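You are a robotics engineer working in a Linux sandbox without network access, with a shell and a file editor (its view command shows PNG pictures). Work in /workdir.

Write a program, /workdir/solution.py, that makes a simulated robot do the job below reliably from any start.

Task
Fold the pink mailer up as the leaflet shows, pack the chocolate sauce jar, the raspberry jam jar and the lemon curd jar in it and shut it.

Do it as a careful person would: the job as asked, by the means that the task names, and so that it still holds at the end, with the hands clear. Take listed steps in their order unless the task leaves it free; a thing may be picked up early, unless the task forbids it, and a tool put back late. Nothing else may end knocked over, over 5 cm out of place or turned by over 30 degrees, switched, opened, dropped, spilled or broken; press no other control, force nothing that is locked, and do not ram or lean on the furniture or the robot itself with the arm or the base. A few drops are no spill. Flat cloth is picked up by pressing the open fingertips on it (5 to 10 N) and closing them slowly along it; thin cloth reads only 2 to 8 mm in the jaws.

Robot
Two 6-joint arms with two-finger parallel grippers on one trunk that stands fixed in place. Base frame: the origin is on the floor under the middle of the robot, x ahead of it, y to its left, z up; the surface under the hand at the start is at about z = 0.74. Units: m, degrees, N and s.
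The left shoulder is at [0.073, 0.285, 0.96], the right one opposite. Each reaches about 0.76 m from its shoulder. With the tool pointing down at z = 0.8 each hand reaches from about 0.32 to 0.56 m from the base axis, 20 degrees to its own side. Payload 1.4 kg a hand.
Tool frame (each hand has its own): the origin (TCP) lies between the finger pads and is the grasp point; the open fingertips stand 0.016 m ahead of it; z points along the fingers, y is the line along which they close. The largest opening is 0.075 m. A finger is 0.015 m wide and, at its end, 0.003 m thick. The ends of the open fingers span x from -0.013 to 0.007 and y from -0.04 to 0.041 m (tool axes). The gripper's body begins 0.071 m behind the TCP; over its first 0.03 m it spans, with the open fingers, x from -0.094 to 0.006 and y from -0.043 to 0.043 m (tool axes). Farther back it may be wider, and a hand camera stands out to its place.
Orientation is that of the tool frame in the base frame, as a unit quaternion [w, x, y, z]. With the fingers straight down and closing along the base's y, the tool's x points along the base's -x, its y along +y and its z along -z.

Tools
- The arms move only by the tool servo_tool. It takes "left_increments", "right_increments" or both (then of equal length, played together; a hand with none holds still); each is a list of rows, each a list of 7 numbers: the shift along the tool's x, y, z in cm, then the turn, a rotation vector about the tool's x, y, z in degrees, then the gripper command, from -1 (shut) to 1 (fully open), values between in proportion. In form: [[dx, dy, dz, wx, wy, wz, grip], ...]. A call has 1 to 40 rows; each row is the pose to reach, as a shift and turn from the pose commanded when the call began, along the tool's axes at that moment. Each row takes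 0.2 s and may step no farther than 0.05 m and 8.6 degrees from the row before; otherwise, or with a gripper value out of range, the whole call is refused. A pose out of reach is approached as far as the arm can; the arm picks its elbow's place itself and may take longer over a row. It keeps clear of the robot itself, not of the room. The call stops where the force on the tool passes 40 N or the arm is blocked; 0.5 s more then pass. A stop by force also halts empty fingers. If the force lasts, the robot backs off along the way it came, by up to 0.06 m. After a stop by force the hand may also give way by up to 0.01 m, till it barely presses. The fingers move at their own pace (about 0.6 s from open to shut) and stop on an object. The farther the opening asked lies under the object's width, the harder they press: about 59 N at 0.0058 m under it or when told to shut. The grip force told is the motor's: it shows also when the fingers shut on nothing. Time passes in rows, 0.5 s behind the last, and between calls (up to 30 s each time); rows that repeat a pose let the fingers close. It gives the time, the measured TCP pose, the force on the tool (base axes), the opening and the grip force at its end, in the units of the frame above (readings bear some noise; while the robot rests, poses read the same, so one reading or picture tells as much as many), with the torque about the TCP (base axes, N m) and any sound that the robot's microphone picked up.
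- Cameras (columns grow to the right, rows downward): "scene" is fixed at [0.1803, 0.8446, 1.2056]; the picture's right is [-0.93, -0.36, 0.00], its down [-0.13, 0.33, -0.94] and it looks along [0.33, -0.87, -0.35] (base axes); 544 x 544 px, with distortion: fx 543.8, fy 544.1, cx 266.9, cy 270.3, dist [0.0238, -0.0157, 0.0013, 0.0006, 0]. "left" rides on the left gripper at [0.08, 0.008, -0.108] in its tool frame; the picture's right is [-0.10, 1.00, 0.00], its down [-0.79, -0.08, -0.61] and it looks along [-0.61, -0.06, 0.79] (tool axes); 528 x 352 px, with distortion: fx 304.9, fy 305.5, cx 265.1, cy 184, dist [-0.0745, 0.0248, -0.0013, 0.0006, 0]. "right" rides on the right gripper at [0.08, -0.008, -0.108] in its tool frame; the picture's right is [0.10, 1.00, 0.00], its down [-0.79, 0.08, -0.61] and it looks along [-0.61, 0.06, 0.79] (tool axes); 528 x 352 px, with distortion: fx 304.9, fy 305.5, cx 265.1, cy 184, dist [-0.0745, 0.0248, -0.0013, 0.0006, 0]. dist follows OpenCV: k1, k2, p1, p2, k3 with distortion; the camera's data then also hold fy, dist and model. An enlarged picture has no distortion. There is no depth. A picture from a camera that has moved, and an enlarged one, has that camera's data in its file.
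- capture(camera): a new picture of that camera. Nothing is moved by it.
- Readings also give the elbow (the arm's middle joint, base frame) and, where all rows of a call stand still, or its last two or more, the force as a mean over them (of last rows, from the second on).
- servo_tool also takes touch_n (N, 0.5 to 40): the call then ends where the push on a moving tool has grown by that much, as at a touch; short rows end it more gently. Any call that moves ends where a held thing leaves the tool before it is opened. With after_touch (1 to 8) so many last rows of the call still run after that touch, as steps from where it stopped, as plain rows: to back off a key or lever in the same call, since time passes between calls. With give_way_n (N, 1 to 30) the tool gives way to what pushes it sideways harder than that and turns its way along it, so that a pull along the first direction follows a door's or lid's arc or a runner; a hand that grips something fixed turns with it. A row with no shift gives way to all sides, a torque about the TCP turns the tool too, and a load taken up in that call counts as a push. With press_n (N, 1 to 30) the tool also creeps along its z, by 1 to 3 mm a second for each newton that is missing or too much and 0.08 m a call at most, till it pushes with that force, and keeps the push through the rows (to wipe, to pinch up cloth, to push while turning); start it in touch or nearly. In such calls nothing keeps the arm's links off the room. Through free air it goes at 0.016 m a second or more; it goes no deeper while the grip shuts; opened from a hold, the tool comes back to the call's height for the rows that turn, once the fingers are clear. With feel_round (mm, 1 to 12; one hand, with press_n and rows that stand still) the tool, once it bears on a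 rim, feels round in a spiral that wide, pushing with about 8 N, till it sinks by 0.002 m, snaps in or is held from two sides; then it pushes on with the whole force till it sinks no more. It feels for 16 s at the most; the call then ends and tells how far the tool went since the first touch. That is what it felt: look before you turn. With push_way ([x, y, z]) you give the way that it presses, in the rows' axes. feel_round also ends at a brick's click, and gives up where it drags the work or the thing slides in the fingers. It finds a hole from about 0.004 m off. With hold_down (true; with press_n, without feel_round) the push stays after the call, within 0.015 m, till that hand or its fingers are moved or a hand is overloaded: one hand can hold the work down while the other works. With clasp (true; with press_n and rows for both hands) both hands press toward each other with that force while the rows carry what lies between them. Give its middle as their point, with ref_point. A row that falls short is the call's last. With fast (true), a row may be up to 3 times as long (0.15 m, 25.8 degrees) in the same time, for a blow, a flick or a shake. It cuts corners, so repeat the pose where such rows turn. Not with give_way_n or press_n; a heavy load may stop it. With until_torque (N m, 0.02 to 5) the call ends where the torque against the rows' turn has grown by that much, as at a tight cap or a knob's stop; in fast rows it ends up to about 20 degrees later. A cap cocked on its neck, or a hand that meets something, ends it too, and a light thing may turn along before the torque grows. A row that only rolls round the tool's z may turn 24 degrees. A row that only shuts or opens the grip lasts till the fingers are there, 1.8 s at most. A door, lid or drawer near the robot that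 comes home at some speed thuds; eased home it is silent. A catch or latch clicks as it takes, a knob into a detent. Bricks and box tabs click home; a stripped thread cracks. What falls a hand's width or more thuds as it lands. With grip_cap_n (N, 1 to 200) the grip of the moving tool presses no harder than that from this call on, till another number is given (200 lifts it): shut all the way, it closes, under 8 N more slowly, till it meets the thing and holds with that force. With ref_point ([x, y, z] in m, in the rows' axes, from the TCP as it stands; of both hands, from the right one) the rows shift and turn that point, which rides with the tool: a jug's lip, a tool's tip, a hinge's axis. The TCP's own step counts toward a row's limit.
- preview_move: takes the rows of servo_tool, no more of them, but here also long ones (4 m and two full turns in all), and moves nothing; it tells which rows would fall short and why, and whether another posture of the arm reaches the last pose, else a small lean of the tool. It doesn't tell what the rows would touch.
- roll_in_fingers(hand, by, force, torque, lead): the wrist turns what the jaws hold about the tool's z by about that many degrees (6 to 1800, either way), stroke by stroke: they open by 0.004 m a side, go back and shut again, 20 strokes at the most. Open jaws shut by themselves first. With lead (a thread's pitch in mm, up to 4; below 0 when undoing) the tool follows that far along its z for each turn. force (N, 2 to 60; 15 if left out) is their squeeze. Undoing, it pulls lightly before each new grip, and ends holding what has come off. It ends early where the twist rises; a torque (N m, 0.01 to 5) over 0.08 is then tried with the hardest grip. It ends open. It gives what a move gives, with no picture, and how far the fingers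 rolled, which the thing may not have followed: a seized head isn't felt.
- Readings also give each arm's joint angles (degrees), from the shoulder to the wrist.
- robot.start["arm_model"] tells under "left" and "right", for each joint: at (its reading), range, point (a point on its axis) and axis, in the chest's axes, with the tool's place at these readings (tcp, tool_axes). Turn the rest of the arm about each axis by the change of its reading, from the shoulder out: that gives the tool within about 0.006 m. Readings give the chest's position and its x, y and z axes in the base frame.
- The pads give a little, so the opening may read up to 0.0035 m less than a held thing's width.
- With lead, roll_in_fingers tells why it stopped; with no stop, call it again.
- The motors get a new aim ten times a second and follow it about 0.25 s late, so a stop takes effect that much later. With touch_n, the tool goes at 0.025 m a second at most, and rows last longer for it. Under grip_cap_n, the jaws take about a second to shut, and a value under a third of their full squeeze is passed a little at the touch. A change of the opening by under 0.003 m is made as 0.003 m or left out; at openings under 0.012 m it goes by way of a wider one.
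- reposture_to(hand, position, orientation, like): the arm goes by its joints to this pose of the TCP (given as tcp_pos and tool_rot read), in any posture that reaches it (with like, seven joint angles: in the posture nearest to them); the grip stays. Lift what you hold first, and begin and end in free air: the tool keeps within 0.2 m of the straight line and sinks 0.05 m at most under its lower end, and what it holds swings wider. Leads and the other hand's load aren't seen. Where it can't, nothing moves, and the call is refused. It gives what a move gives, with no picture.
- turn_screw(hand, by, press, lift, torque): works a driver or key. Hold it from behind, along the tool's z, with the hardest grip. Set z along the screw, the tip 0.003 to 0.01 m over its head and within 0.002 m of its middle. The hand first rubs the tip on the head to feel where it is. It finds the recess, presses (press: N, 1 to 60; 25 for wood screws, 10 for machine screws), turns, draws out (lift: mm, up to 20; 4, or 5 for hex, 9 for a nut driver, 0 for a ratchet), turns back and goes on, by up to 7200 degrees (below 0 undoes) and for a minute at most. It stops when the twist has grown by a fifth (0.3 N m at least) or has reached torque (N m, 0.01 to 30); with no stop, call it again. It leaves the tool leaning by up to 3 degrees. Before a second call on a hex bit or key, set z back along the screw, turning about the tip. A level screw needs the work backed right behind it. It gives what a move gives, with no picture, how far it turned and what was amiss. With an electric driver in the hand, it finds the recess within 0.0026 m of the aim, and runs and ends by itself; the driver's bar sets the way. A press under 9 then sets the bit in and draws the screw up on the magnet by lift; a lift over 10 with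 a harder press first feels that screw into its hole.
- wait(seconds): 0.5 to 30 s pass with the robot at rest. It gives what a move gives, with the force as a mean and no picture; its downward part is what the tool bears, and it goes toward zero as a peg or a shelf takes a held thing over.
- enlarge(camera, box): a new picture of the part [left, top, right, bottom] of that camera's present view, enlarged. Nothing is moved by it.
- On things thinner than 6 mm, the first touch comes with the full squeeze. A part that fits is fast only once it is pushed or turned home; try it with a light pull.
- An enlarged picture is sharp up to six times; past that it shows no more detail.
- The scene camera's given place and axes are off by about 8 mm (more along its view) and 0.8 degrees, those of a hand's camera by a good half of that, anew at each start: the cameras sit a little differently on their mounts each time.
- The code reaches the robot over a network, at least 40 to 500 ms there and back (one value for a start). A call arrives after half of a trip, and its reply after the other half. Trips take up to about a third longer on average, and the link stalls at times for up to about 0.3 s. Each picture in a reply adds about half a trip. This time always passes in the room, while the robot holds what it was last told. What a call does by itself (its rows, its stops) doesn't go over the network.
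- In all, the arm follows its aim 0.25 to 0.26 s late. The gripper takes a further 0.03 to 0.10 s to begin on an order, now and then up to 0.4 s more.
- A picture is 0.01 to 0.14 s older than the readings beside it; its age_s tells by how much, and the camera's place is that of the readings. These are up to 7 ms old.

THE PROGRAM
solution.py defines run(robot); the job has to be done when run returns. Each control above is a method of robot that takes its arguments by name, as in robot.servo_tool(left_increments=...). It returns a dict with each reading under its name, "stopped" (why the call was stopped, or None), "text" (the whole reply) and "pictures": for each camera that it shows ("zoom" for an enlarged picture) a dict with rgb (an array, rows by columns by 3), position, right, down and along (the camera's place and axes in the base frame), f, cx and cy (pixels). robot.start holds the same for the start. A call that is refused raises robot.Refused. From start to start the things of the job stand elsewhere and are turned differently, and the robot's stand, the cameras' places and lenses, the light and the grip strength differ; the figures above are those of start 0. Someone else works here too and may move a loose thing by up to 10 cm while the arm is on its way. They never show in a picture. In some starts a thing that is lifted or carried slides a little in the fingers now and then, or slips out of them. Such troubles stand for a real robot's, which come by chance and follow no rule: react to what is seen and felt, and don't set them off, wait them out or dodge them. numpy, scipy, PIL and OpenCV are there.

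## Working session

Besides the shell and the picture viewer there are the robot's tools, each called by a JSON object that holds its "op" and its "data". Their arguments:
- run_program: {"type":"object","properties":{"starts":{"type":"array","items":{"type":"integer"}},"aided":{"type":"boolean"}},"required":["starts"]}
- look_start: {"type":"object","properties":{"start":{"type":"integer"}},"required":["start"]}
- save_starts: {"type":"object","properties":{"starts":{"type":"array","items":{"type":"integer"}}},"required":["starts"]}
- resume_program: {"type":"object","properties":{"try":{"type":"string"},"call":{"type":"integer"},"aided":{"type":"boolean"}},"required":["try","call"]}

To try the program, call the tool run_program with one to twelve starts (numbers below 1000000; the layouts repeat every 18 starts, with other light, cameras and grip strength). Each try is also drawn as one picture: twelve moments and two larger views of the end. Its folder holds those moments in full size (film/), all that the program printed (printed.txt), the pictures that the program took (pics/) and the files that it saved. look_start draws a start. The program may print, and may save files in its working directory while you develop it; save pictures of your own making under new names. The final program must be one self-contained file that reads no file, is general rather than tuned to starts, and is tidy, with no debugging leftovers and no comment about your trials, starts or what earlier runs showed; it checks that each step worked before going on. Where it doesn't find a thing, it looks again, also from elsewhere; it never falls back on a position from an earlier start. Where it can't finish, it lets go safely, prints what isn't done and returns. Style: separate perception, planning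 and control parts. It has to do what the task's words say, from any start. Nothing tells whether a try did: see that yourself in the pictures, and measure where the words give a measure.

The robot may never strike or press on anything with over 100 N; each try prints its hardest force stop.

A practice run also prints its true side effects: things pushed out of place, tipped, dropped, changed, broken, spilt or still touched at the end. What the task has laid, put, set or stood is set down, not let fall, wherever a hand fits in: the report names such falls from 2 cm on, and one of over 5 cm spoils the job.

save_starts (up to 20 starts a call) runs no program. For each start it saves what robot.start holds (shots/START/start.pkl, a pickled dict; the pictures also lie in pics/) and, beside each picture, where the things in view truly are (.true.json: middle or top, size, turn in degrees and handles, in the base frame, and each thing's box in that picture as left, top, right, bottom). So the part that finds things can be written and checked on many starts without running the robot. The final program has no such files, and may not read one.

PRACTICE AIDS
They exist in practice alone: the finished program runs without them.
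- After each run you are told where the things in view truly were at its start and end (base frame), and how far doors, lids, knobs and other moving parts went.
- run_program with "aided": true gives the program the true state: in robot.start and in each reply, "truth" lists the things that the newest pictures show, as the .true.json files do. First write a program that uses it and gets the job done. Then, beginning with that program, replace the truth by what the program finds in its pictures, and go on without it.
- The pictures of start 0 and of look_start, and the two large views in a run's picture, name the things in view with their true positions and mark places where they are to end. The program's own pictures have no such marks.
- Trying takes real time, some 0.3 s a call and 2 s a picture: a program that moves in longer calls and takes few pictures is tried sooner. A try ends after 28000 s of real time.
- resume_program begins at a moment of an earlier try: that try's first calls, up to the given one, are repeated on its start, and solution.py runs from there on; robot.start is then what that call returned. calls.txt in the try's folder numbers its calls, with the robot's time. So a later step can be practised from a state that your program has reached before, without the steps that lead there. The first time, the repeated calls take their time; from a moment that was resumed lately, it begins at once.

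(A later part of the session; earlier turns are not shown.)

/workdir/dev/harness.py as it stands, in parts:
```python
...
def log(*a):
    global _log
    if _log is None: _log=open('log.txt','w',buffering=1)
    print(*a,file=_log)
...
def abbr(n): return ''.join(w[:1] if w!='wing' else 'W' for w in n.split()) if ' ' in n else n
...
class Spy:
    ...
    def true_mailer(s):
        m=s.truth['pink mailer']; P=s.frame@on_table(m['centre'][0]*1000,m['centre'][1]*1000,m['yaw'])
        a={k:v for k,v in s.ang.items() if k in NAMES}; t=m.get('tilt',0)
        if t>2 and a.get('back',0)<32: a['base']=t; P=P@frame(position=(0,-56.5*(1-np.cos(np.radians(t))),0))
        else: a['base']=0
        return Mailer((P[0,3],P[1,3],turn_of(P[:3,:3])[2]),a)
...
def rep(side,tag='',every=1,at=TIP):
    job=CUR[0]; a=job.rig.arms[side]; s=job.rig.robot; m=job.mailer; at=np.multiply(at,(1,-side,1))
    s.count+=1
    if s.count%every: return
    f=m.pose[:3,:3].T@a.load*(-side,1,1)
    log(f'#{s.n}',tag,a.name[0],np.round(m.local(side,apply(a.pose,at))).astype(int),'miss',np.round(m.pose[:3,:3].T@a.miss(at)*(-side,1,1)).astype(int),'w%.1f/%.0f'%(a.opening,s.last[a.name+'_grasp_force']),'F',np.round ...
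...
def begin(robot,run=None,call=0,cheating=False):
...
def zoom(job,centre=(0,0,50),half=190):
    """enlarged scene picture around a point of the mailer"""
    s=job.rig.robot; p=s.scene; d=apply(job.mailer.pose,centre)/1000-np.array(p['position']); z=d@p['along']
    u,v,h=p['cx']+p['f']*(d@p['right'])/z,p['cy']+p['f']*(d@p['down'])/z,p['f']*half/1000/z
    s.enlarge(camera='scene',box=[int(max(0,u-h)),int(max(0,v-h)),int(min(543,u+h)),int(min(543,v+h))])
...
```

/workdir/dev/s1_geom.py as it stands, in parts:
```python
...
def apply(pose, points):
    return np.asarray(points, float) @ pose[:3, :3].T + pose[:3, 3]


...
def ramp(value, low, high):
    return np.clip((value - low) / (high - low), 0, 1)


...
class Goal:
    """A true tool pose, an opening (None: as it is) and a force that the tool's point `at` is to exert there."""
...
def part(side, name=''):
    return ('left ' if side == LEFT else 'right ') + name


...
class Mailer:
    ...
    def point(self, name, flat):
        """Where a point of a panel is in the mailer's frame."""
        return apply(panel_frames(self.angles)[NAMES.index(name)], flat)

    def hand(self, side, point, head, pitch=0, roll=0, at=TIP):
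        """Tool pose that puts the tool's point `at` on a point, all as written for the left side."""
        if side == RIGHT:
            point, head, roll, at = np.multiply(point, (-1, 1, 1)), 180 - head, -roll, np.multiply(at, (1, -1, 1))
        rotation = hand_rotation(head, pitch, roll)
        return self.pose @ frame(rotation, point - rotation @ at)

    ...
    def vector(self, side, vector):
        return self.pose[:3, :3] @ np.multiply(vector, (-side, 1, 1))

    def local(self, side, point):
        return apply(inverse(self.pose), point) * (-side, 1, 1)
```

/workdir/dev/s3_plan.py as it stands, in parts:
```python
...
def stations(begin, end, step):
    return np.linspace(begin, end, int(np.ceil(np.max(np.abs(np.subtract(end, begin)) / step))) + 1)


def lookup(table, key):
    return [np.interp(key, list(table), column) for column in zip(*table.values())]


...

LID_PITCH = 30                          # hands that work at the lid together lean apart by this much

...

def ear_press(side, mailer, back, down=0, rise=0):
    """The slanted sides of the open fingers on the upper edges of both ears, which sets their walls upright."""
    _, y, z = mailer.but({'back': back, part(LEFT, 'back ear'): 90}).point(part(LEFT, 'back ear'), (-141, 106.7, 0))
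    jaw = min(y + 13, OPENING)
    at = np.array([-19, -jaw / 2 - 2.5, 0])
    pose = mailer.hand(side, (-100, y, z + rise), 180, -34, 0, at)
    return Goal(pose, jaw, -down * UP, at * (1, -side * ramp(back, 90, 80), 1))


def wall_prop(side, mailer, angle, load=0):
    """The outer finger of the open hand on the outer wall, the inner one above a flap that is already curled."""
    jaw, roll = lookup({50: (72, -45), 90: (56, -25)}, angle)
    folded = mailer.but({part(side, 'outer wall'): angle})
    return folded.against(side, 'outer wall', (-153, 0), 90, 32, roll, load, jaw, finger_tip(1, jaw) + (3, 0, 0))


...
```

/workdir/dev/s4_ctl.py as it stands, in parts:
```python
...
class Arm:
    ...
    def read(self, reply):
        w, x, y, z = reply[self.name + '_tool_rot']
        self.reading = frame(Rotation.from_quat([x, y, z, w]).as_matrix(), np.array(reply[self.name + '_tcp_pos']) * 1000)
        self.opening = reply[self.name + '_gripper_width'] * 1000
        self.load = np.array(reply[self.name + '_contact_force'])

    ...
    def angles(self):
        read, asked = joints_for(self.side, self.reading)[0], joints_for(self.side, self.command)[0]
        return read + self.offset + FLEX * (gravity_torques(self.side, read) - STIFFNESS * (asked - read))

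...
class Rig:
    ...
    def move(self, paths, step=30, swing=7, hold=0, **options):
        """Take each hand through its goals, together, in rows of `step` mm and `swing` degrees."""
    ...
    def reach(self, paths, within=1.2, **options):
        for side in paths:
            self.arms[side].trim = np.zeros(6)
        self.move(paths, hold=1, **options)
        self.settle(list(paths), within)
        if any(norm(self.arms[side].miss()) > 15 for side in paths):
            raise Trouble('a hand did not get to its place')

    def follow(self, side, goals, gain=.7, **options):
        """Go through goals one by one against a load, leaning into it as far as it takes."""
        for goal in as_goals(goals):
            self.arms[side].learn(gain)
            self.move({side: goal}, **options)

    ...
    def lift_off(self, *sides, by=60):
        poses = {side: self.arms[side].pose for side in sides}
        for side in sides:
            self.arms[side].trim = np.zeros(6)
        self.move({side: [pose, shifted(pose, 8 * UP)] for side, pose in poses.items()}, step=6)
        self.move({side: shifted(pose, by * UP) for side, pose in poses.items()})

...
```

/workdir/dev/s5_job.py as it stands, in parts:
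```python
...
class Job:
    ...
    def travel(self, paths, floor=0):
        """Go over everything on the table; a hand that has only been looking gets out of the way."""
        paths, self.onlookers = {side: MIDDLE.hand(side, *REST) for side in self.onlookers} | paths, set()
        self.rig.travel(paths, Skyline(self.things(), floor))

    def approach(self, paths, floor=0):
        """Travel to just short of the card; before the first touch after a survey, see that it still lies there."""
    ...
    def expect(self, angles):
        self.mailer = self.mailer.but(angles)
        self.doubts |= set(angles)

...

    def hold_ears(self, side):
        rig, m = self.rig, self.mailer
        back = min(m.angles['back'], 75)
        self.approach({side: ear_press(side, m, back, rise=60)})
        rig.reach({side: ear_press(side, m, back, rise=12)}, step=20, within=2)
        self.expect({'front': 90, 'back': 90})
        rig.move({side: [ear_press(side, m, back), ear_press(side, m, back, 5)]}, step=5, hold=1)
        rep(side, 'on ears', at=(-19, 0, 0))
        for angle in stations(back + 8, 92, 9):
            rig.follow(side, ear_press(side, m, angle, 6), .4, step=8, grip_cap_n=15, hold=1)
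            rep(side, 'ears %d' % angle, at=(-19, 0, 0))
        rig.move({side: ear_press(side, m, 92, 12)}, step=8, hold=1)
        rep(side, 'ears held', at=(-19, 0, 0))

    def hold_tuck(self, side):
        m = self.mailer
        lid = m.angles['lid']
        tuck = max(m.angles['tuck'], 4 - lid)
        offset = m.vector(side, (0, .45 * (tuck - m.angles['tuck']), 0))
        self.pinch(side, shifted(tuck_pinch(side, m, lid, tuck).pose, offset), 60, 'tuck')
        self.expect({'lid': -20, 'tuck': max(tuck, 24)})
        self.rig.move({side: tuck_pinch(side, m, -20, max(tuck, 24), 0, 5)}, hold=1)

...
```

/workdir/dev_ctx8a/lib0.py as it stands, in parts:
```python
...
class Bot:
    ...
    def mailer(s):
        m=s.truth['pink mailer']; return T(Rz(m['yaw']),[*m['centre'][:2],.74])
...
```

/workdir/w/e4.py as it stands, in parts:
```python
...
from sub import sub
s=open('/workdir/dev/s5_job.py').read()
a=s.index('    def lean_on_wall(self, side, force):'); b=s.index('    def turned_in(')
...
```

{"op": "resume_program", "data": {"try": "075_start231", "call": 491, "aided": true}}

```text
start 231: the program ran to its end; ended at 1118 s after 206 calls; force stops 0; side effects: none; picture: runs/078_start231/film.png
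truly, at the start (base frame, m): pink mailer middle [0.298, -0.132, 0.741], turned -78.0 degrees; chocolate sauce jar middle [0.478, -0.273, 0.759], turned -43.0 degrees; pink mailer inside top [0.302, -0.131, 0.743], turned -78.0 degrees; raspberry jam jar middle [0.485, 0.124, 0.759], turned -174.0 degrees; lemon curd jar middle [0.496, -0.522, 0.759], turned 85.0 degrees; pink mailer left outer wall middle [0.269, 0.0, 0.741], turned to -0.0 degrees (shut 90.0, open 0.0); pink mailer left wall top middle [0.261, 0.034, 0.741], turned to 0.0 degrees (shut 90.0, open 0.0); pink mailer right inner wall middle [0.342, -0.331, 0.741], turned to 0.0 degrees (shut 90.0, open 0.0); pink mailer left back ear middle [0.356, 0.009, 0.741], turned to 0.0 degrees (shut 90.0, open 0.0); pink mailer left inner wall middle [0.254, 0.067, 0.741], turned to 0.0 degrees (shut 90.0, open 0.0); pink mailer right wall top middle [0.334, -0.298, 0.741], turned to 0.0 degrees (shut 90.0, open 0.0); pink mailer front wall middle [0.212, -0.151, 0.741], turned to 0.0 degrees (shut 90.0, open 0.0); pink mailer back wall middle [0.384, -0.113, 0.741], turned to -0.0 degrees (shut 90.0, open 0.0); pink mailer right outer wall middle [0.327, -0.264, 0.741], turned to -0.0 degrees (shut 90.0, open 0.0); pink mailer right front ear middle [0.24, -0.273, 0.741], turned to -0.0 degrees (shut 90.0, open 0.0); pink mailer left lid wing middle [0.444, 0.018, 0.741], turned to 0.0 degrees (shut 90.0, open 0.0)
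truly, at the end (base frame, m): pink mailer middle [0.348, 0.035, 0.741], turned -87.0 degrees; chocolate sauce jar middle [0.454, -0.332, 0.759], turned 19.0 degrees; pink mailer inside top [0.352, 0.035, 0.743], turned -87.0 degrees; raspberry jam jar middle [0.443, 0.385, 0.759], turned -174.0 degrees; lemon curd jar middle [0.496, -0.522, 0.759], turned 85.0 degrees; pink mailer right wall top middle [0.354, -0.065, 0.805], turned to 90.1 degrees (shut 90.0, open 0.0); pink mailer right inner wall middle [0.354, -0.061, 0.774], turned to 89.2 degrees (shut 90.0, open 0.0); pink mailer right outer wall middle [0.354, -0.069, 0.773], turned to 89.6 degrees (shut 90.0, open 0.0); pink mailer right front ear middle [0.322, -0.067, 0.772], turned to 89.5 degrees (shut 90.0, open 0.0); pink mailer right back ear middle [0.385, -0.063, 0.772], turned to 89.5 degrees (shut 90.0, open 0.0); pink mailer right lid wing middle [0.413, -0.077, 0.86], turned to 0.1 degrees (shut 90.0, open 0.0); pink mailer front wall middle [0.291, 0.032, 0.773], turned to 89.8 degrees (shut 90.0, open 0.0); pink mailer back wall middle [0.405, 0.038, 0.773], turned to 89.5 degrees (shut 90.0, open 0.0); pink mailer lid middle [0.407, 0.038, 0.859], turned to -1.4 degrees (shut 90.0, open 0.0); pink mailer left lid wing middle [0.4, 0.153, 0.86], turned to 0.6 degrees (shut 90.0, open 0.0); pink mailer tuck flap middle [0.409, 0.038, 0.942], turned to 0.0 degrees (shut 90.0, open 0.0)
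truly, parts that move: pink mailer left outer wall turns from 90 (shut) to 0 (open) degrees: -0 at the start, -0 to 90.4 on the way, 89.6 at the end; pink mailer left wall top turns from 90 (shut) to 0 (open) degrees: 0 at the start, -1.9 to 99.4 on the way, 92.2 at the end; pink mailer right inner wall turns from 90 (shut) to 0 (open) degrees: 0 at the start, 0 to 111.7 on the way, 89.2 at the end; pink mailer left back ear turns from 90 (shut) to 0 (open) degrees: 0 at the start, 0 to 100.1 on the way, 89.5 at the end; pink mailer left inner wall turns from 90 (shut) to 0 (open) degrees: 0 at the start, -1.7 to 97.4 on the way, 87.2 at the end; pink mailer right wall top turns from 90 (shut) to 0 (open) degrees: 0 at the start, 0 to 91 on the way, 90.1 at the end; pink mailer front wall turns from 90 (shut) to 0 (open) degrees: 0 at the start, 0 to 89.8 on the way, 89.8 at the end; pink mailer back wall turns from 90 (shut) to 0 (open) degrees: -0 at the start, -0 to 89.6 on the way, 89.5 at the end
reseat: the tabs did not click
```

```bash
cd /workdir; grep -vE "sweep|roll|ears" runs/078_start231/log.txt | cut -c1-140 | head -50
```

```text
-- locking 1
   glance 0.76 0.99 1737 [ 1.7  0.9 -0. ]
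#524 tilted r [-89  35  24] miss [-9  4 -1] w29.6/1 F [0 0 0] (362 46 -89) low:32 riw:87 lbe:99 rwt:69 front:88 back:81 row:89 lfe:96
#525 narrow r [-95  39  25] miss [-3  0 -2] w19.2/1 F [1 0 0] (363 47 -89) low:32 riw:102 lbe:100 rwt:68 front:88 back:81 row:89 lfe:97
#526 palm r [-92  41  17] miss [-6 -2 -2] w19.2/0 F [2 1 8] (363 47 -89) low:32 riw:99 lbe:100 rwt:71 front:88 back:82 row:89 lfe:97
#528 nipped 12 r [-93  41  16] miss [-5 -2 -1] w16.8/0 F [0 0 7] (363 47 -89) low:32 riw:101 lbe:100 rwt:71 front:88 back:82 row:90 lfe:98
#530 nipped 10 r [-92  40  16] miss [-6 -1 -1] w16.0/6 F [-1 -1  8] (363 47 -89) low:32 riw:101 lbe:100 rwt:71 front:88 back:82 row:90 lfe:9
#531 STOP stopped in row 1 (right hand): the held thing left the tool; the commanded pose is now the measured one
#533 nipped 9 r [-92  40  16] miss [-6 -1 -1] w14.2/0 F [1 1 6] (366 50 -91) low:32 riw:106 rwt:70 front:85 back:82 row:90 lfe:82
#535 nipped 8 r [-91  40  17] miss [-7 -1 -2] w12.0/8 F [-1  1  7] (366 50 -91) low:32 riw:108 rwt:69 front:85 back:82 row:90 lfe:82
#537 nipped 7 r [-92  39  17] miss [-6  0 -2] w11.8/0 F [1 1 7] (366 51 -91) low:32 riw:108 rwt:70 front:85 back:82 row:90 lfe:82
#539 nipped 6 r [-92  40  17] miss [-6 -1 -2] w11.6/0 F [1 1 7] (366 51 -91) low:32 riw:109 rwt:70 front:85 back:82 row:90 lfe:82
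#541 nipped 4 r [-92  40  17] miss [-6 -1 -2] w11.4/0 F [2 1 5] (366 51 -91) low:32 riw:109 rwt:70 front:85 back:82 row:90 lfe:82
#545 home r [-90  40  17] miss [-8 -1 -4] w19.4/0 F [ 0  0 17] (366 50 -91) low:33 riw:109 rwt:70 front:85 back:82 row:90 lfe:79
#546 tilted r [-103   33   17] miss [5 6 6] w30.4/0 F [1 2 0] (363 39 -91) low:34 riw:109 rwt:70 front:85 back:82 row:90 lfe:79
#547 narrow r [-101   35   18] miss [3 4 5] w18.8/1 F [0 0 0] (363 40 -90) low:35 riw:103 rwt:67 front:85 back:82 row:89 lfe:79
#548 palm r [-98  39  16] miss [ 0  0 -1] w18.8/0 F [ 1  0 11] (364 41 -90) low:36 riw:100 rwt:70 front:85 back:82 row:89 lfe:79
#549 STOP stopped in row 1 (right hand): the held thing left the tool; the commanded pose is now the measured one
#551 nipped 12 r [-96  39  16] miss [-2  0 -1] w17.2/0 F [3 2 8] (365 44 -90) low:36 riw:101 rwt:72 front:85 back:82 row:89 lfe:79
#553 nipped 10 r [-96  39  16] miss [-2  0 -1] w15.2/0 F [ 0 -1 13] (364 44 -90) low:37 riw:109 rwt:70 front:85 back:82 row:90 lfe:79
#555 nipped 9 r [-96  39  16] miss [-2  0 -1] w14.0/0 F [ 0  0 12] (364 45 -90) low:37 riw:106 rwt:70 front:85 back:82 row:90 lfe:79
#557 nipped 8 r [-96  39  16] miss [-2  0 -1] w13.2/0 F [ 1  0 12] (364 45 -90) low:37 riw:109 rwt:70 front:85 back:82 row:90 lfe:79
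#559 nipped 7 r [-96  39  17] miss [-2  0 -2] w12.0/0 F [ 1  0 10] (364 45 -90) low:37 riw:108 rwt:71 front:85 back:83 row:90 lfe:79
#561 nipped 6 r [-97  39  16] miss [-1  0 -1] w11.6/0 F [ 1  1 10] (363 45 -90) low:37 riw:107 rwt:72 front:85 back:83 row:90 lfe:79
#563 nipped 4 r [-96  39  16] miss [-2  0 -1] w11.6/0 F [ 1  0 12] (363 45 -89) low:37 riw:105 rwt:74 front:85 back:83 row:90 lfe:79
#565  > heard: click, click
#565 home r [-93  39  16] miss [-5  0 -3] w18.4/0 F [ 2  1 15] (363 45 -89 tilt2) low:37 riw:99 rwt:80 front:85 back:87 row:90 lfe:81
   survey 0.83 0.98
== CK 578 locking t=926.5 (359 34 -86) low:34 riw:99 rwt:80 front:85 back:87 row:90 lfe:81
   error [-0.7 -0.9 -1. ] rfe+4 rbe+4
-- locking 1
   glance 0.81 0.99 1211 [-1.   1.6  0.1]
#584 pinched front wall r [-62 -58  34] miss [1 1 2] w2.2/55 F [1 1 1] (359 34 -87) low:34 riw:99 rwt:80 front:88 back:88 row:90 lfe:81
#608 tilted l [-90  34  21] miss [-8  5  2] w30.2/1 F [ 1 -1  0] (360 34 -88) lwt:98 riw:99 liw:56 rwt:80
#609 narrow l [-95  38  24] miss [-3  1 -1] w19.6/4 F [-1 -2  2] (361 33 -88) lwt:85 riw:99 liw:81 rwt:80
#610 palm l [-94  43  22] miss [-4 -4 -7] w20.0/8 F [-1 -4  9] (361 33 -88) lwt:85 riw:99 liw:82 rwt:80
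#611 STOP stopped in row 1 (left hand): the held thing left the tool; the commanded pose is now the measured one
#611  > heard: click, click
#613 nipped 12 l [-98  37  13] miss [0 2 2] w16.8/0 F [2 2 6] (361 33 -88) lwt:83 riw:99 liw:96 rwt:80
#618 home l [-95  38  13] miss [-3  1  0] w19.8/0 F [ 0  0 17] (361 32 -88) riw:99 rwt:80
   survey 0.81 0.98
== CK 631 locking t=1006.2 (356 45 -90) riw:99 rwt:80
   error [ 0.2 -0.8 -0. ] lfe-5 rfe+5 rbe+4
   glance 0.70 0.97 1513 [ 0.3 -0.6 -0.2]
#636 tilted r [-98  40  25] miss [ 0 -1 -2] w30.0/0 F [1 0 1] (356 45 -90) riw:99 rwt:80
#637 narrow r [-97  40  24] miss [-1 -1 -1] w19.0/0 F [0 0 0] (356 45 -90) riw:99 rwt:80
#638 palm r [-98  39  15] miss [0 0 0] w19.0/0 F [ 0 -2  9] (356 45 -90) riw:99 rwt:80
#640 nipped 12 r [-98  38  15] miss [0 1 0] w17.4/0 F [0 0 8] (359 46 -91) riw:98 rwt:81
#642 nipped 10 r [-96  38  15] miss [-2  1  0] w14.8/0 F [ 2 -1  6] (360 47 -92) riw:97 rwt:82
#643 STOP stopped in row 1 (right hand): the held thing left the tool; the commanded pose is now the measured one
```

```bash
cd /workdir && cat > solution.py <<'EOF'
import sys; sys.path.insert(0,'/workdir/dev')
from harness import *
def press(side,mailer,back,down=0,rise=0,pull=0,share=0,flat=(-141,106.7,0),gap=13):
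    _, y, z = mailer.but({'back': back, part(LEFT, 'back ear'): 90}).point(part(LEFT, 'back ear'), flat)
    jaw = min(y + gap, OPENING)
    at = np.array([-19, -jaw / 2 - 2.5, 0])
    pose = mailer.hand(side, (-100, y, z + rise), 180, -34, 0, at)
    return Goal(pose, jaw, mailer.vector(side,(0,-pull,-down)), at * (1, -side * max(share,ramp(back, 90, 80)), 1))
@guarded
def run(robot):
    job=begin(robot,'075_start231',491); rig=job.rig; side=LEFT; m=job.mailer; s=rig.robot
    def st(tag):
        a=rig.arms[side]; log(tag,'y%.0f w%.0f'%(m.local(side,apply(a.pose,(-19,0,0)))[1],a.opening),np.round(a.load),*('%s %.1f'%(abbr(k),s.ang[k]) for k in ('back','front','left back ear','left front ear')),np.round(s.true_mailer().place))
    back=min(m.angles['back'],75)
    job.travel({side: ear_press(side, m, back, rise=60)})
    for F,top,kw in ((13,92,{}),(13,92,dict(pull=2,share=.5)),(13,92,dict(pull=1,share=.4,flat=(-130,112.8,0),gap=22)),(8,100,dict(pull=1,share=.4,flat=(-130,112.8,0),gap=22))):
        log('--',F,top,kw); geo={k:v for k,v in kw.items() if k in('flat','gap')}
        rig.reach({side: press(side, m, back, rise=14,**geo)}, step=20, within=2)
        rig.move({side: [press(side, m, back,**geo), press(side, m, back, 6,**geo)]}, step=5, hold=1); st('on')
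        for angle in stations(back + 8, top, 9):
            rig.follow(side, press(side, m, angle, F,**kw), .4, step=8, grip_cap_n=15, hold=1); st('%d'%angle)
        rig.move({side: rig.arms[side].goal},hold=15); st('later')
        rig.lift_off(side,by=40); st('off')
EOF
```

```text
(no output)
```

{"op": "resume_program", "data": {"try": "075_start231", "call": 491, "aided": true}}

```text
start 231: the program ran to its end; ended at 867 s after 40 calls; force stops 0; side effects: none; picture: runs/079_start231/film.png
truly, at the start (base frame, m): pink mailer middle [0.298, -0.132, 0.741], turned -78.0 degrees; chocolate sauce jar middle [0.478, -0.273, 0.759], turned -43.0 degrees; pink mailer inside top [0.302, -0.131, 0.743], turned -78.0 degrees; raspberry jam jar middle [0.485, 0.124, 0.759], turned -174.0 degrees; lemon curd jar middle [0.496, -0.522, 0.759], turned 85.0 degrees; pink mailer left outer wall middle [0.269, 0.0, 0.741], turned to -0.0 degrees (shut 90.0, open 0.0); pink mailer left wall top middle [0.261, 0.034, 0.741], turned to 0.0 degrees (shut 90.0, open 0.0); pink mailer right inner wall middle [0.342, -0.331, 0.741], turned to 0.0 degrees (shut 90.0, open 0.0); pink mailer left back ear middle [0.356, 0.009, 0.741], turned to 0.0 degrees (shut 90.0, open 0.0); pink mailer left inner wall middle [0.254, 0.067, 0.741], turned to 0.0 degrees (shut 90.0, open 0.0); pink mailer right wall top middle [0.334, -0.298, 0.741], turned to 0.0 degrees (shut 90.0, open 0.0); pink mailer front wall middle [0.212, -0.151, 0.741], turned to 0.0 degrees (shut 90.0, open 0.0); pink mailer back wall middle [0.384, -0.113, 0.741], turned to -0.0 degrees (shut 90.0, open 0.0); pink mailer right outer wall middle [0.327, -0.264, 0.741], turned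 to -0.0 degrees (shut 90.0, open 0.0); pink mailer right front ear middle [0.24, -0.273, 0.741], turned to -0.0 degrees (shut 90.0, open 0.0); pink mailer left lid wing middle [0.444, 0.018, 0.741], turned to 0.0 degrees (shut 90.0, open 0.0)
truly, at the end (base frame, m): pink mailer middle [0.352, 0.048, 0.741], turned -89.0 degrees; chocolate sauce jar middle [0.454, -0.332, 0.759], turned 19.0 degrees; pink mailer inside top [0.356, 0.048, 0.743], turned -89.0 degrees; raspberry jam jar middle [0.443, 0.385, 0.759], turned -174.0 degrees; lemon curd jar middle [0.496, -0.522, 0.759], turned 85.0 degrees; pink mailer left lid wing middle [0.428, 0.165, 0.858], turned to -1.5 degrees (shut 90.0, open 0.0); pink mailer left back ear middle [0.387, 0.149, 0.775], turned to 89.6 degrees (shut 90.0, open 0.0); pink mailer left front ear middle [0.312, 0.147, 0.776], turned to 90.3 degrees (shut 90.0, open 0.0); pink mailer left outer wall middle [0.349, 0.178, 0.759], turned to 33.0 degrees (shut 90.0, open 0.0); pink mailer left wall top middle [0.348, 0.207, 0.778], turned to -0.3 degrees (shut 90.0, open 0.0); pink mailer lid middle [0.429, 0.049, 0.858], turned to -1.3 degrees (shut 90.0, open 0.0); pink mailer left inner wall middle [0.348, 0.236, 0.796], turned to -0.1 degrees (shut 90.0, open 0.0); pink mailer back wall middle [0.413, 0.049, 0.773], turned to 80.3 degrees (shut 90.0, open 0.0); pink mailer front wall middle [0.289, 0.047, 0.772], turned to 79.1 degrees (shut 90.0, open 0.0); pink mailer tuck flap middle [0.445, 0.05, 0.939], turned to 0.0 degrees (shut 90.0, open 0.0); pink mailer right inner wall middle [0.355, -0.128, 0.811], turned to 1.2 degrees (shut 90.0, open 0.0)
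truly, parts that move: pink mailer left outer wall turns from 90 (shut) to 0 (open) degrees: -0 at the start, -0 to 43.1 on the way, 33 at the end; pink mailer left wall top turns from 90 (shut) to 0 (open) degrees: 0 at the start, -0.3 to 1.2 on the way, -0.3 at the end; pink mailer right inner wall turns from 90 (shut) to 0 (open) degrees: 0 at the start, 0 to 1.3 on the way, 1.2 at the end; pink mailer left back ear turns from 90 (shut) to 0 (open) degrees: 0 at the start, 0 to 92.3 on the way, 89.6 at the end; pink mailer left inner wall turns from 90 (shut) to 0 (open) degrees: 0 at the start, -0.1 to 1.2 on the way, -0.1 at the end; pink mailer right wall top turns from 90 (shut) to 0 (open) degrees: 0 at the start, 0 to 1.3 on the way, 1.3 at the end; pink mailer front wall turns from 90 (shut) to 0 (open) degrees: 0 at the start, 0 to 92.4 on the way, 79.1 at the end; pink mailer back wall turns from 90 (shut) to 0 (open) degrees: -0 at the start, -0 to 92.4 on the way, 80.3 at the end
```

```bash
cd /workdir; cut -c1-140 runs/079_start231/log.txt | head -50
```

```text
-- 13 92 {}
on y-2 w53 [-1.  1.  7.] back 76.8 front 78.8 lbe 90.8 lfe 90.3 [360.  45. -91.]
73 y-2 w46 [ 1.  0. 17.] back 78.0 front 80.9 lbe 90.9 lfe 90.9 [360.  45. -91.]
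79 y-0 w39 [-1. -0. 14.] back 78.8 front 86.1 lbe 90.9 lfe 90.9 [360.  45. -91.]
85 y2 w31 [-2.  0. 16.] back 80.8 front 91.7 lbe 91.8 lfe 90.9 [360.  45. -91.]
92 y1 w28 [-0.  2. 18.] back 82.1 front 92.4 lbe 91.2 lfe 90.6 [360.  45. -91.]
later y1 w28 [-1.  2. 18.] back 82.1 front 92.4 lbe 91.3 lfe 90.6 [360.  45. -91.]
off y1 w28 [ 0.  0. -1.] back 80.4 front 79.4 lbe 91.4 lfe 90.3 [360.  45. -91.]
-- 13 92 {'pull': 2, 'share': 0.5}
on y1 w53 [-2. -0.  7.] back 89.8 front 79.3 lbe 89.2 lfe 90.3 [360.  45. -91.]
73 y0 w43 [ 3. -0. 14.] back 90.8 front 82.1 lbe 87.0 lfe 89.7 [359.  45. -90.]
79 y0 w39 [ 2.  0. 14.] back 90.0 front 85.1 lbe 89.9 lfe 91.7 [359.  45. -90.]
85 y2 w32 [ 0.  1. 14.] back 91.4 front 90.3 lbe 92.0 lfe 91.8 [358.  45. -90.]
92 y2 w28 [ 0.  2. 17.] back 92.2 front 92.4 lbe 92.2 lfe 91.8 [358.  45. -90.]
later y2 w28 [ 2.  2. 16.] back 92.2 front 92.4 lbe 92.3 lfe 91.9 [358.  45. -90.]
off y1 w26 [ 1. -1. -2.] back 80.4 front 79.4 lbe 92.3 lfe 90.4 [358.  45. -90.]
-- 13 92 {'pull': 1, 'share': 0.4, 'flat': (-130, 112.8, 0), 'gap': 22}
on y10 w74 [0. 0. 6.] back 79.6 front 79.3 lbe 91.9 lfe 90.3 [358.  45. -90.]
73 y4 w65 [ 0.  1. 14.] back 90.1 front 78.8 lbe 88.8 lfe 90.7 [358.  45. -90.]
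79 y4 w59 [ 2.  1. 14.] back 92.4 front 80.7 lbe 88.7 lfe 92.2 [358.  45. -90.]
85 y6 w52 [-1.  1. 14.] back 92.4 front 80.8 lbe 88.8 lfe 90.7 [357.  45. -90.]
92 y8 w48 [-0.  3. 16.] back 92.4 front 79.8 lbe 88.9 lfe 90.3 [357.  45. -90.]
later y8 w48 [ 0.  3. 15.] back 92.4 front 79.8 lbe 88.9 lfe 90.4 [357.  45. -90.]
off y6 w48 [ 1.  0. -2.] back 80.3 front 79.3 lbe 89.2 lfe 90.3 [357.  45. -90.]
-- 8 100 {'pull': 1, 'share': 0.4, 'flat': (-130, 112.8, 0), 'gap': 22}
on y14 w75 [1. 1. 6.] back 77.4 front 79.3 lbe 90.0 lfe 90.3 [357.  45. -90.]
73 y10 w66 [-0.  1.  8.] back 85.5 front 79.3 lbe 88.3 lfe 90.3 [357.  45. -90.]
82 y8 w57 [0. 2. 9.] back 90.0 front 79.3 lbe 88.9 lfe 90.3 [357.  45. -90.]
91 y8 w48 [ 2. -0.  9.] back 92.4 front 79.2 lbe 89.4 lfe 90.3 [356.  45. -90.]
100 y9 w40 [ 2.  3. 10.] back 92.4 front 79.1 lbe 89.4 lfe 90.3 [355.  45. -90.]
later y9 w40 [ 2.  1. 10.] back 92.4 front 79.1 lbe 89.4 lfe 90.3 [355.  45. -90.]
off y8 w40 [-0.  1. -2.] back 80.3 front 79.1 lbe 89.6 lfe 90.3 [355.  45. -90.]
```

```bash
cd /workdir && cat > w/e5.py <<'EOF'
import sys,re; sys.path.insert(0,'/workdir/dev')
from sub import sub
s=open('/workdir/dev/s3_plan.py').read()
a=s.index('def ear_press('); b=s.index('def wall_prop(')
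s=s[:a]+'''def ear_press(side, mailer, share, down=0, rise=0):
    """The slanted sides of the fingers on the upper corners of both ears; closing by this share draws their walls upright."""
    rear, front = (mailer.but({part(LEFT, name): 90}).point(part(LEFT, name), (-126, y, 0)) for name, y in (('back ear', 115), ('front ear', -115)))
    *point, jaw = lookup({0: (-100, (rear[1] + front[1]) / 2, 65 + rise, OPENING), 1: (-100, 0, 61, 36)}, share)
    return Goal(mailer.hand(side, point, 180, -34, 0, FINGER_SIDE), jaw, -down * UP, FINGER_SIDE)


'''+s[b:]
s=s.replace('''LID_PITCH = 30 ''','''FINGER_SIDE = np.array([-60, 0, -36.])  # where the fingers' slanted sides are broad
LID_PITCH = 30 ''')
open('/workdir/dev/s3_plan.py','w').write(s)
s=open('/workdir/dev/s5_job.py').read()
a=s.index('    def hold_ears('); b=s.index('    def hold_tuck(')
s=s[:a]+'''    def hold_ears(self, side):
        rig, m = self.rig, self.mailer
        self.approach({side: ear_press(side, m, 0, rise=60)})
        rig.reach({side: ear_press(side, m, 0, rise=12)}, step=20, within=2)
        self.expect({'front': 90, 'back': 90})
        rig.move({side: [ear_press(side, m, 0), ear_press(side, m, 0, 9)]}, step=5, hold=1)
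        rep(side, 'on ears', at=FINGER_SIDE)
        for share in (.25, .5, .75, 1):
            rig.move({side: ear_press(side, m, share, 13)}, step=8, grip_cap_n=20, hold=1)
            rep(side, 'ears %.2f' % share, at=FINGER_SIDE)

'''+s[b:]
open('/workdir/dev/s5_job.py','w').write(s)
EOF
python3 w/e5.py; python3 dev/dry.py 15 | grep -E "lock|Error|line"; cat > solution.py <<'EOF'
import sys; sys.path.insert(0,'/workdir/dev')
from harness import *
@guarded
def run(robot):
    job=begin(robot,'075_start231',491); rig=job.rig; side=LEFT; m=job.mailer; s=rig.robot
    job.hold_ears(LEFT); zoom(job,(-100,0,50),110); rig.lift_off(LEFT,by=40)
    for dy in (-6,6):
        log('offset',dy); job.mailer=m.but({'back':80}).at(s.true_mailer().place+(dy,0,0)); job.hold_ears(LEFT); rig.lift_off(LEFT,by=40)
EOF
```

```text
locking the right inner wall       jar153 cf  6 gd  63 leaf 170 y  393 | jar 61 cf 31 gd  21 leaf 168 y -383 gap (37, 'cam', 'hand') rows 197
locking the left inner wall        jar 56 cf 26 gd  16 leaf 167 y  477 | jar182 cf 33 gd  54 leaf 255 y -303 gap (72, 'hand', 'hand') rows 164
```

{"op": "resume_program", "data": {"try": "075_start231", "call": 491, "aided": true}}

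```text
start 231: the program ran to its end; ended at 844 s after 33 calls; force stops 0; side effects: none; picture: runs/080_start231/film.png
truly, at the start (base frame, m): pink mailer middle [0.298, -0.132, 0.741], turned -78.0 degrees; chocolate sauce jar middle [0.478, -0.273, 0.759], turned -43.0 degrees; pink mailer inside top [0.302, -0.131, 0.743], turned -78.0 degrees; raspberry jam jar middle [0.485, 0.124, 0.759], turned -174.0 degrees; lemon curd jar middle [0.496, -0.522, 0.759], turned 85.0 degrees; pink mailer left outer wall middle [0.269, 0.0, 0.741], turned to -0.0 degrees (shut 90.0, open 0.0); pink mailer left wall top middle [0.261, 0.034, 0.741], turned to 0.0 degrees (shut 90.0, open 0.0); pink mailer right inner wall middle [0.342, -0.331, 0.741], turned to 0.0 degrees (shut 90.0, open 0.0); pink mailer left back ear middle [0.356, 0.009, 0.741], turned to 0.0 degrees (shut 90.0, open 0.0); pink mailer left inner wall middle [0.254, 0.067, 0.741], turned to 0.0 degrees (shut 90.0, open 0.0); pink mailer right wall top middle [0.334, -0.298, 0.741], turned to 0.0 degrees (shut 90.0, open 0.0); pink mailer front wall middle [0.212, -0.151, 0.741], turned to 0.0 degrees (shut 90.0, open 0.0); pink mailer back wall middle [0.384, -0.113, 0.741], turned to -0.0 degrees (shut 90.0, open 0.0); pink mailer right outer wall middle [0.327, -0.264, 0.741], turned to -0.0 degrees (shut 90.0, open 0.0); pink mailer right front ear middle [0.24, -0.273, 0.741], turned to -0.0 degrees (shut 90.0, open 0.0); pink mailer left lid wing middle [0.444, 0.018, 0.741], turned to 0.0 degrees (shut 90.0, open 0.0)
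truly, at the end (base frame, m): pink mailer middle [0.357, 0.049, 0.741], turned -89.0 degrees; chocolate sauce jar middle [0.454, -0.332, 0.759], turned 19.0 degrees; pink mailer inside top [0.361, 0.049, 0.743], turned -89.0 degrees; raspberry jam jar middle [0.443, 0.385, 0.759], turned -174.0 degrees; lemon curd jar middle [0.496, -0.522, 0.759], turned 85.0 degrees; pink mailer lid middle [0.433, 0.05, 0.858], turned to -0.4 degrees (shut 90.0, open 0.0); pink mailer back wall middle [0.418, 0.05, 0.773], turned to 80.5 degrees (shut 90.0, open 0.0); pink mailer left back ear middle [0.392, 0.15, 0.775], turned to 87.4 degrees (shut 90.0, open 0.0); pink mailer front wall middle [0.294, 0.048, 0.772], turned to 79.4 degrees (shut 90.0, open 0.0); pink mailer left front ear middle [0.318, 0.15, 0.776], turned to 86.5 degrees (shut 90.0, open 0.0); pink mailer left lid wing middle [0.431, 0.165, 0.858], turned to 0.6 degrees (shut 90.0, open 0.0); pink mailer left outer wall middle [0.355, 0.177, 0.762], turned to 39.8 degrees (shut 90.0, open 0.0); pink mailer left wall top middle [0.355, 0.203, 0.784], turned to 1.2 degrees (shut 90.0, open 0.0); pink mailer tuck flap middle [0.447, 0.05, 0.939], turned to 0.0 degrees (shut 90.0, open 0.0); pink mailer left inner wall middle [0.354, 0.229, 0.807], turned to 1.2 degrees (shut 90.0, open 0.0); pink mailer right back ear middle [0.395, -0.05, 0.775], turned to 91.5 degrees (shut 90.0, open 0.0)
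truly, parts that move: pink mailer left outer wall turns from 90 (shut) to 0 (open) degrees: -0 at the start, -0 to 43.1 on the way, 39.8 at the end; pink mailer left wall top turns from 90 (shut) to 0 (open) degrees: 0 at the start, 0 to 1.2 on the way, 1.2 at the end; pink mailer right inner wall turns from 90 (shut) to 0 (open) degrees: 0 at the start, 0 to 1.3 on the way, 1.3 at the end; pink mailer left back ear turns from 90 (shut) to 0 (open) degrees: 0 at the start, 0 to 92.1 on the way, 87.4 at the end; pink mailer left inner wall turns from 90 (shut) to 0 (open) degrees: 0 at the start, 0 to 1.2 on the way, 1.2 at the end; pink mailer right wall top turns from 90 (shut) to 0 (open) degrees: 0 at the start, 0 to 1.3 on the way, 1.3 at the end; pink mailer front wall turns from 90 (shut) to 0 (open) degrees: 0 at the start, 0 to 90.9 on the way, 79.4 at the end; pink mailer back wall turns from 90 (shut) to 0 (open) degrees: -0 at the start, -0 to 91.6 on the way, 80.5 at the end
```

```bash
cd /workdir; cut -c1-140 runs/080_start231/log.txt | head -50; ls runs/080_start231/pics | grep zoom
```

```text
   glance 0.79 0.99 1921 [ 1.1  0.4 -0.1]
#496 on ears l [-103   10   61] miss [ 3 -2  4] w75.0/0 F [ 0 -1  6] (360 45 -91) low:43 front:80 back:63 row:44
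#497 ears 0.25 l [-103   12   62] miss [ 3 -6  2] w64.8/0 F [ 0  1 10] (360 45 -91) low:43 front:82 back:66 row:44
#498 ears 0.50 l [-102   12   61] miss [ 2 -7  2] w55.6/0 F [ 0  0 11] (360 45 -91) low:43 front:84 back:70 row:44
#499 ears 0.75 l [-102    8   60] miss [ 2 -6  2] w46.0/0 F [ 0 -1 13] (360 45 -91) low:43 front:83 back:77 row:44
#500 ears 1.00 l [-103    6   59] miss [ 3 -6  2] w36.2/0 F [-1  2 10] (360 45 -91) low:43 front:82 back:83 row:44
offset -6
#507 on ears l [-101   -3   60] miss [1 4 5] w74.8/0 F [-1 -3 10] (360 45 -91) low:43 front:79 back:81 row:44
#508 ears 0.25 l [-103   -6   59] miss [3 7 5] w65.2/0 F [-1 -1 14] (360 45 -90) low:43 front:79 back:88 row:44
#509 ears 0.50 l [-104   -9   58] miss [4 9 5] w55.0/0 F [-2  1 14] (360 45 -90) low:43 front:82 back:81 row:44
#510 ears 0.75 l [-103   -9   57] miss [3 9 5] w45.8/0 F [-1  1 12] (360 45 -90) low:43 front:86 back:80 row:44
#511 ears 1.00 l [-103  -10   56] miss [ 3 10  5] w35.6/0 F [-1  0 13] (360 45 -90) low:43 front:90 back:80 row:44
offset 6
#518 on ears l [-103    0   60] miss [3 1 5] w74.6/0 F [0 0 7] (360 45 -90) low:43 front:80 back:79 row:44
#519 ears 0.25 l [-104    0   60] miss [4 0 4] w65.0/0 F [ 1  1 11] (360 45 -90) low:43 front:82 back:83 row:44
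#520 ears 0.50 l [-104    0   59] miss [4 0 4] w55.4/0 F [ 0  0 10] (360 45 -90) low:43 lbe:85 front:86 back:87 row:44
#521 ears 0.75 l [-104    0   58] miss [4 0 4] w46.0/0 F [ 0  0 10] (360 45 -90) low:41 front:89 back:90 row:44
#522 ears 1.00 l [-103    1   57] miss [ 3 -1  4] w35.6/0 F [-1  1 10] (360 45 -90) low:40 front:91 back:92 row:44
552_zoom.json
552_zoom.png
```

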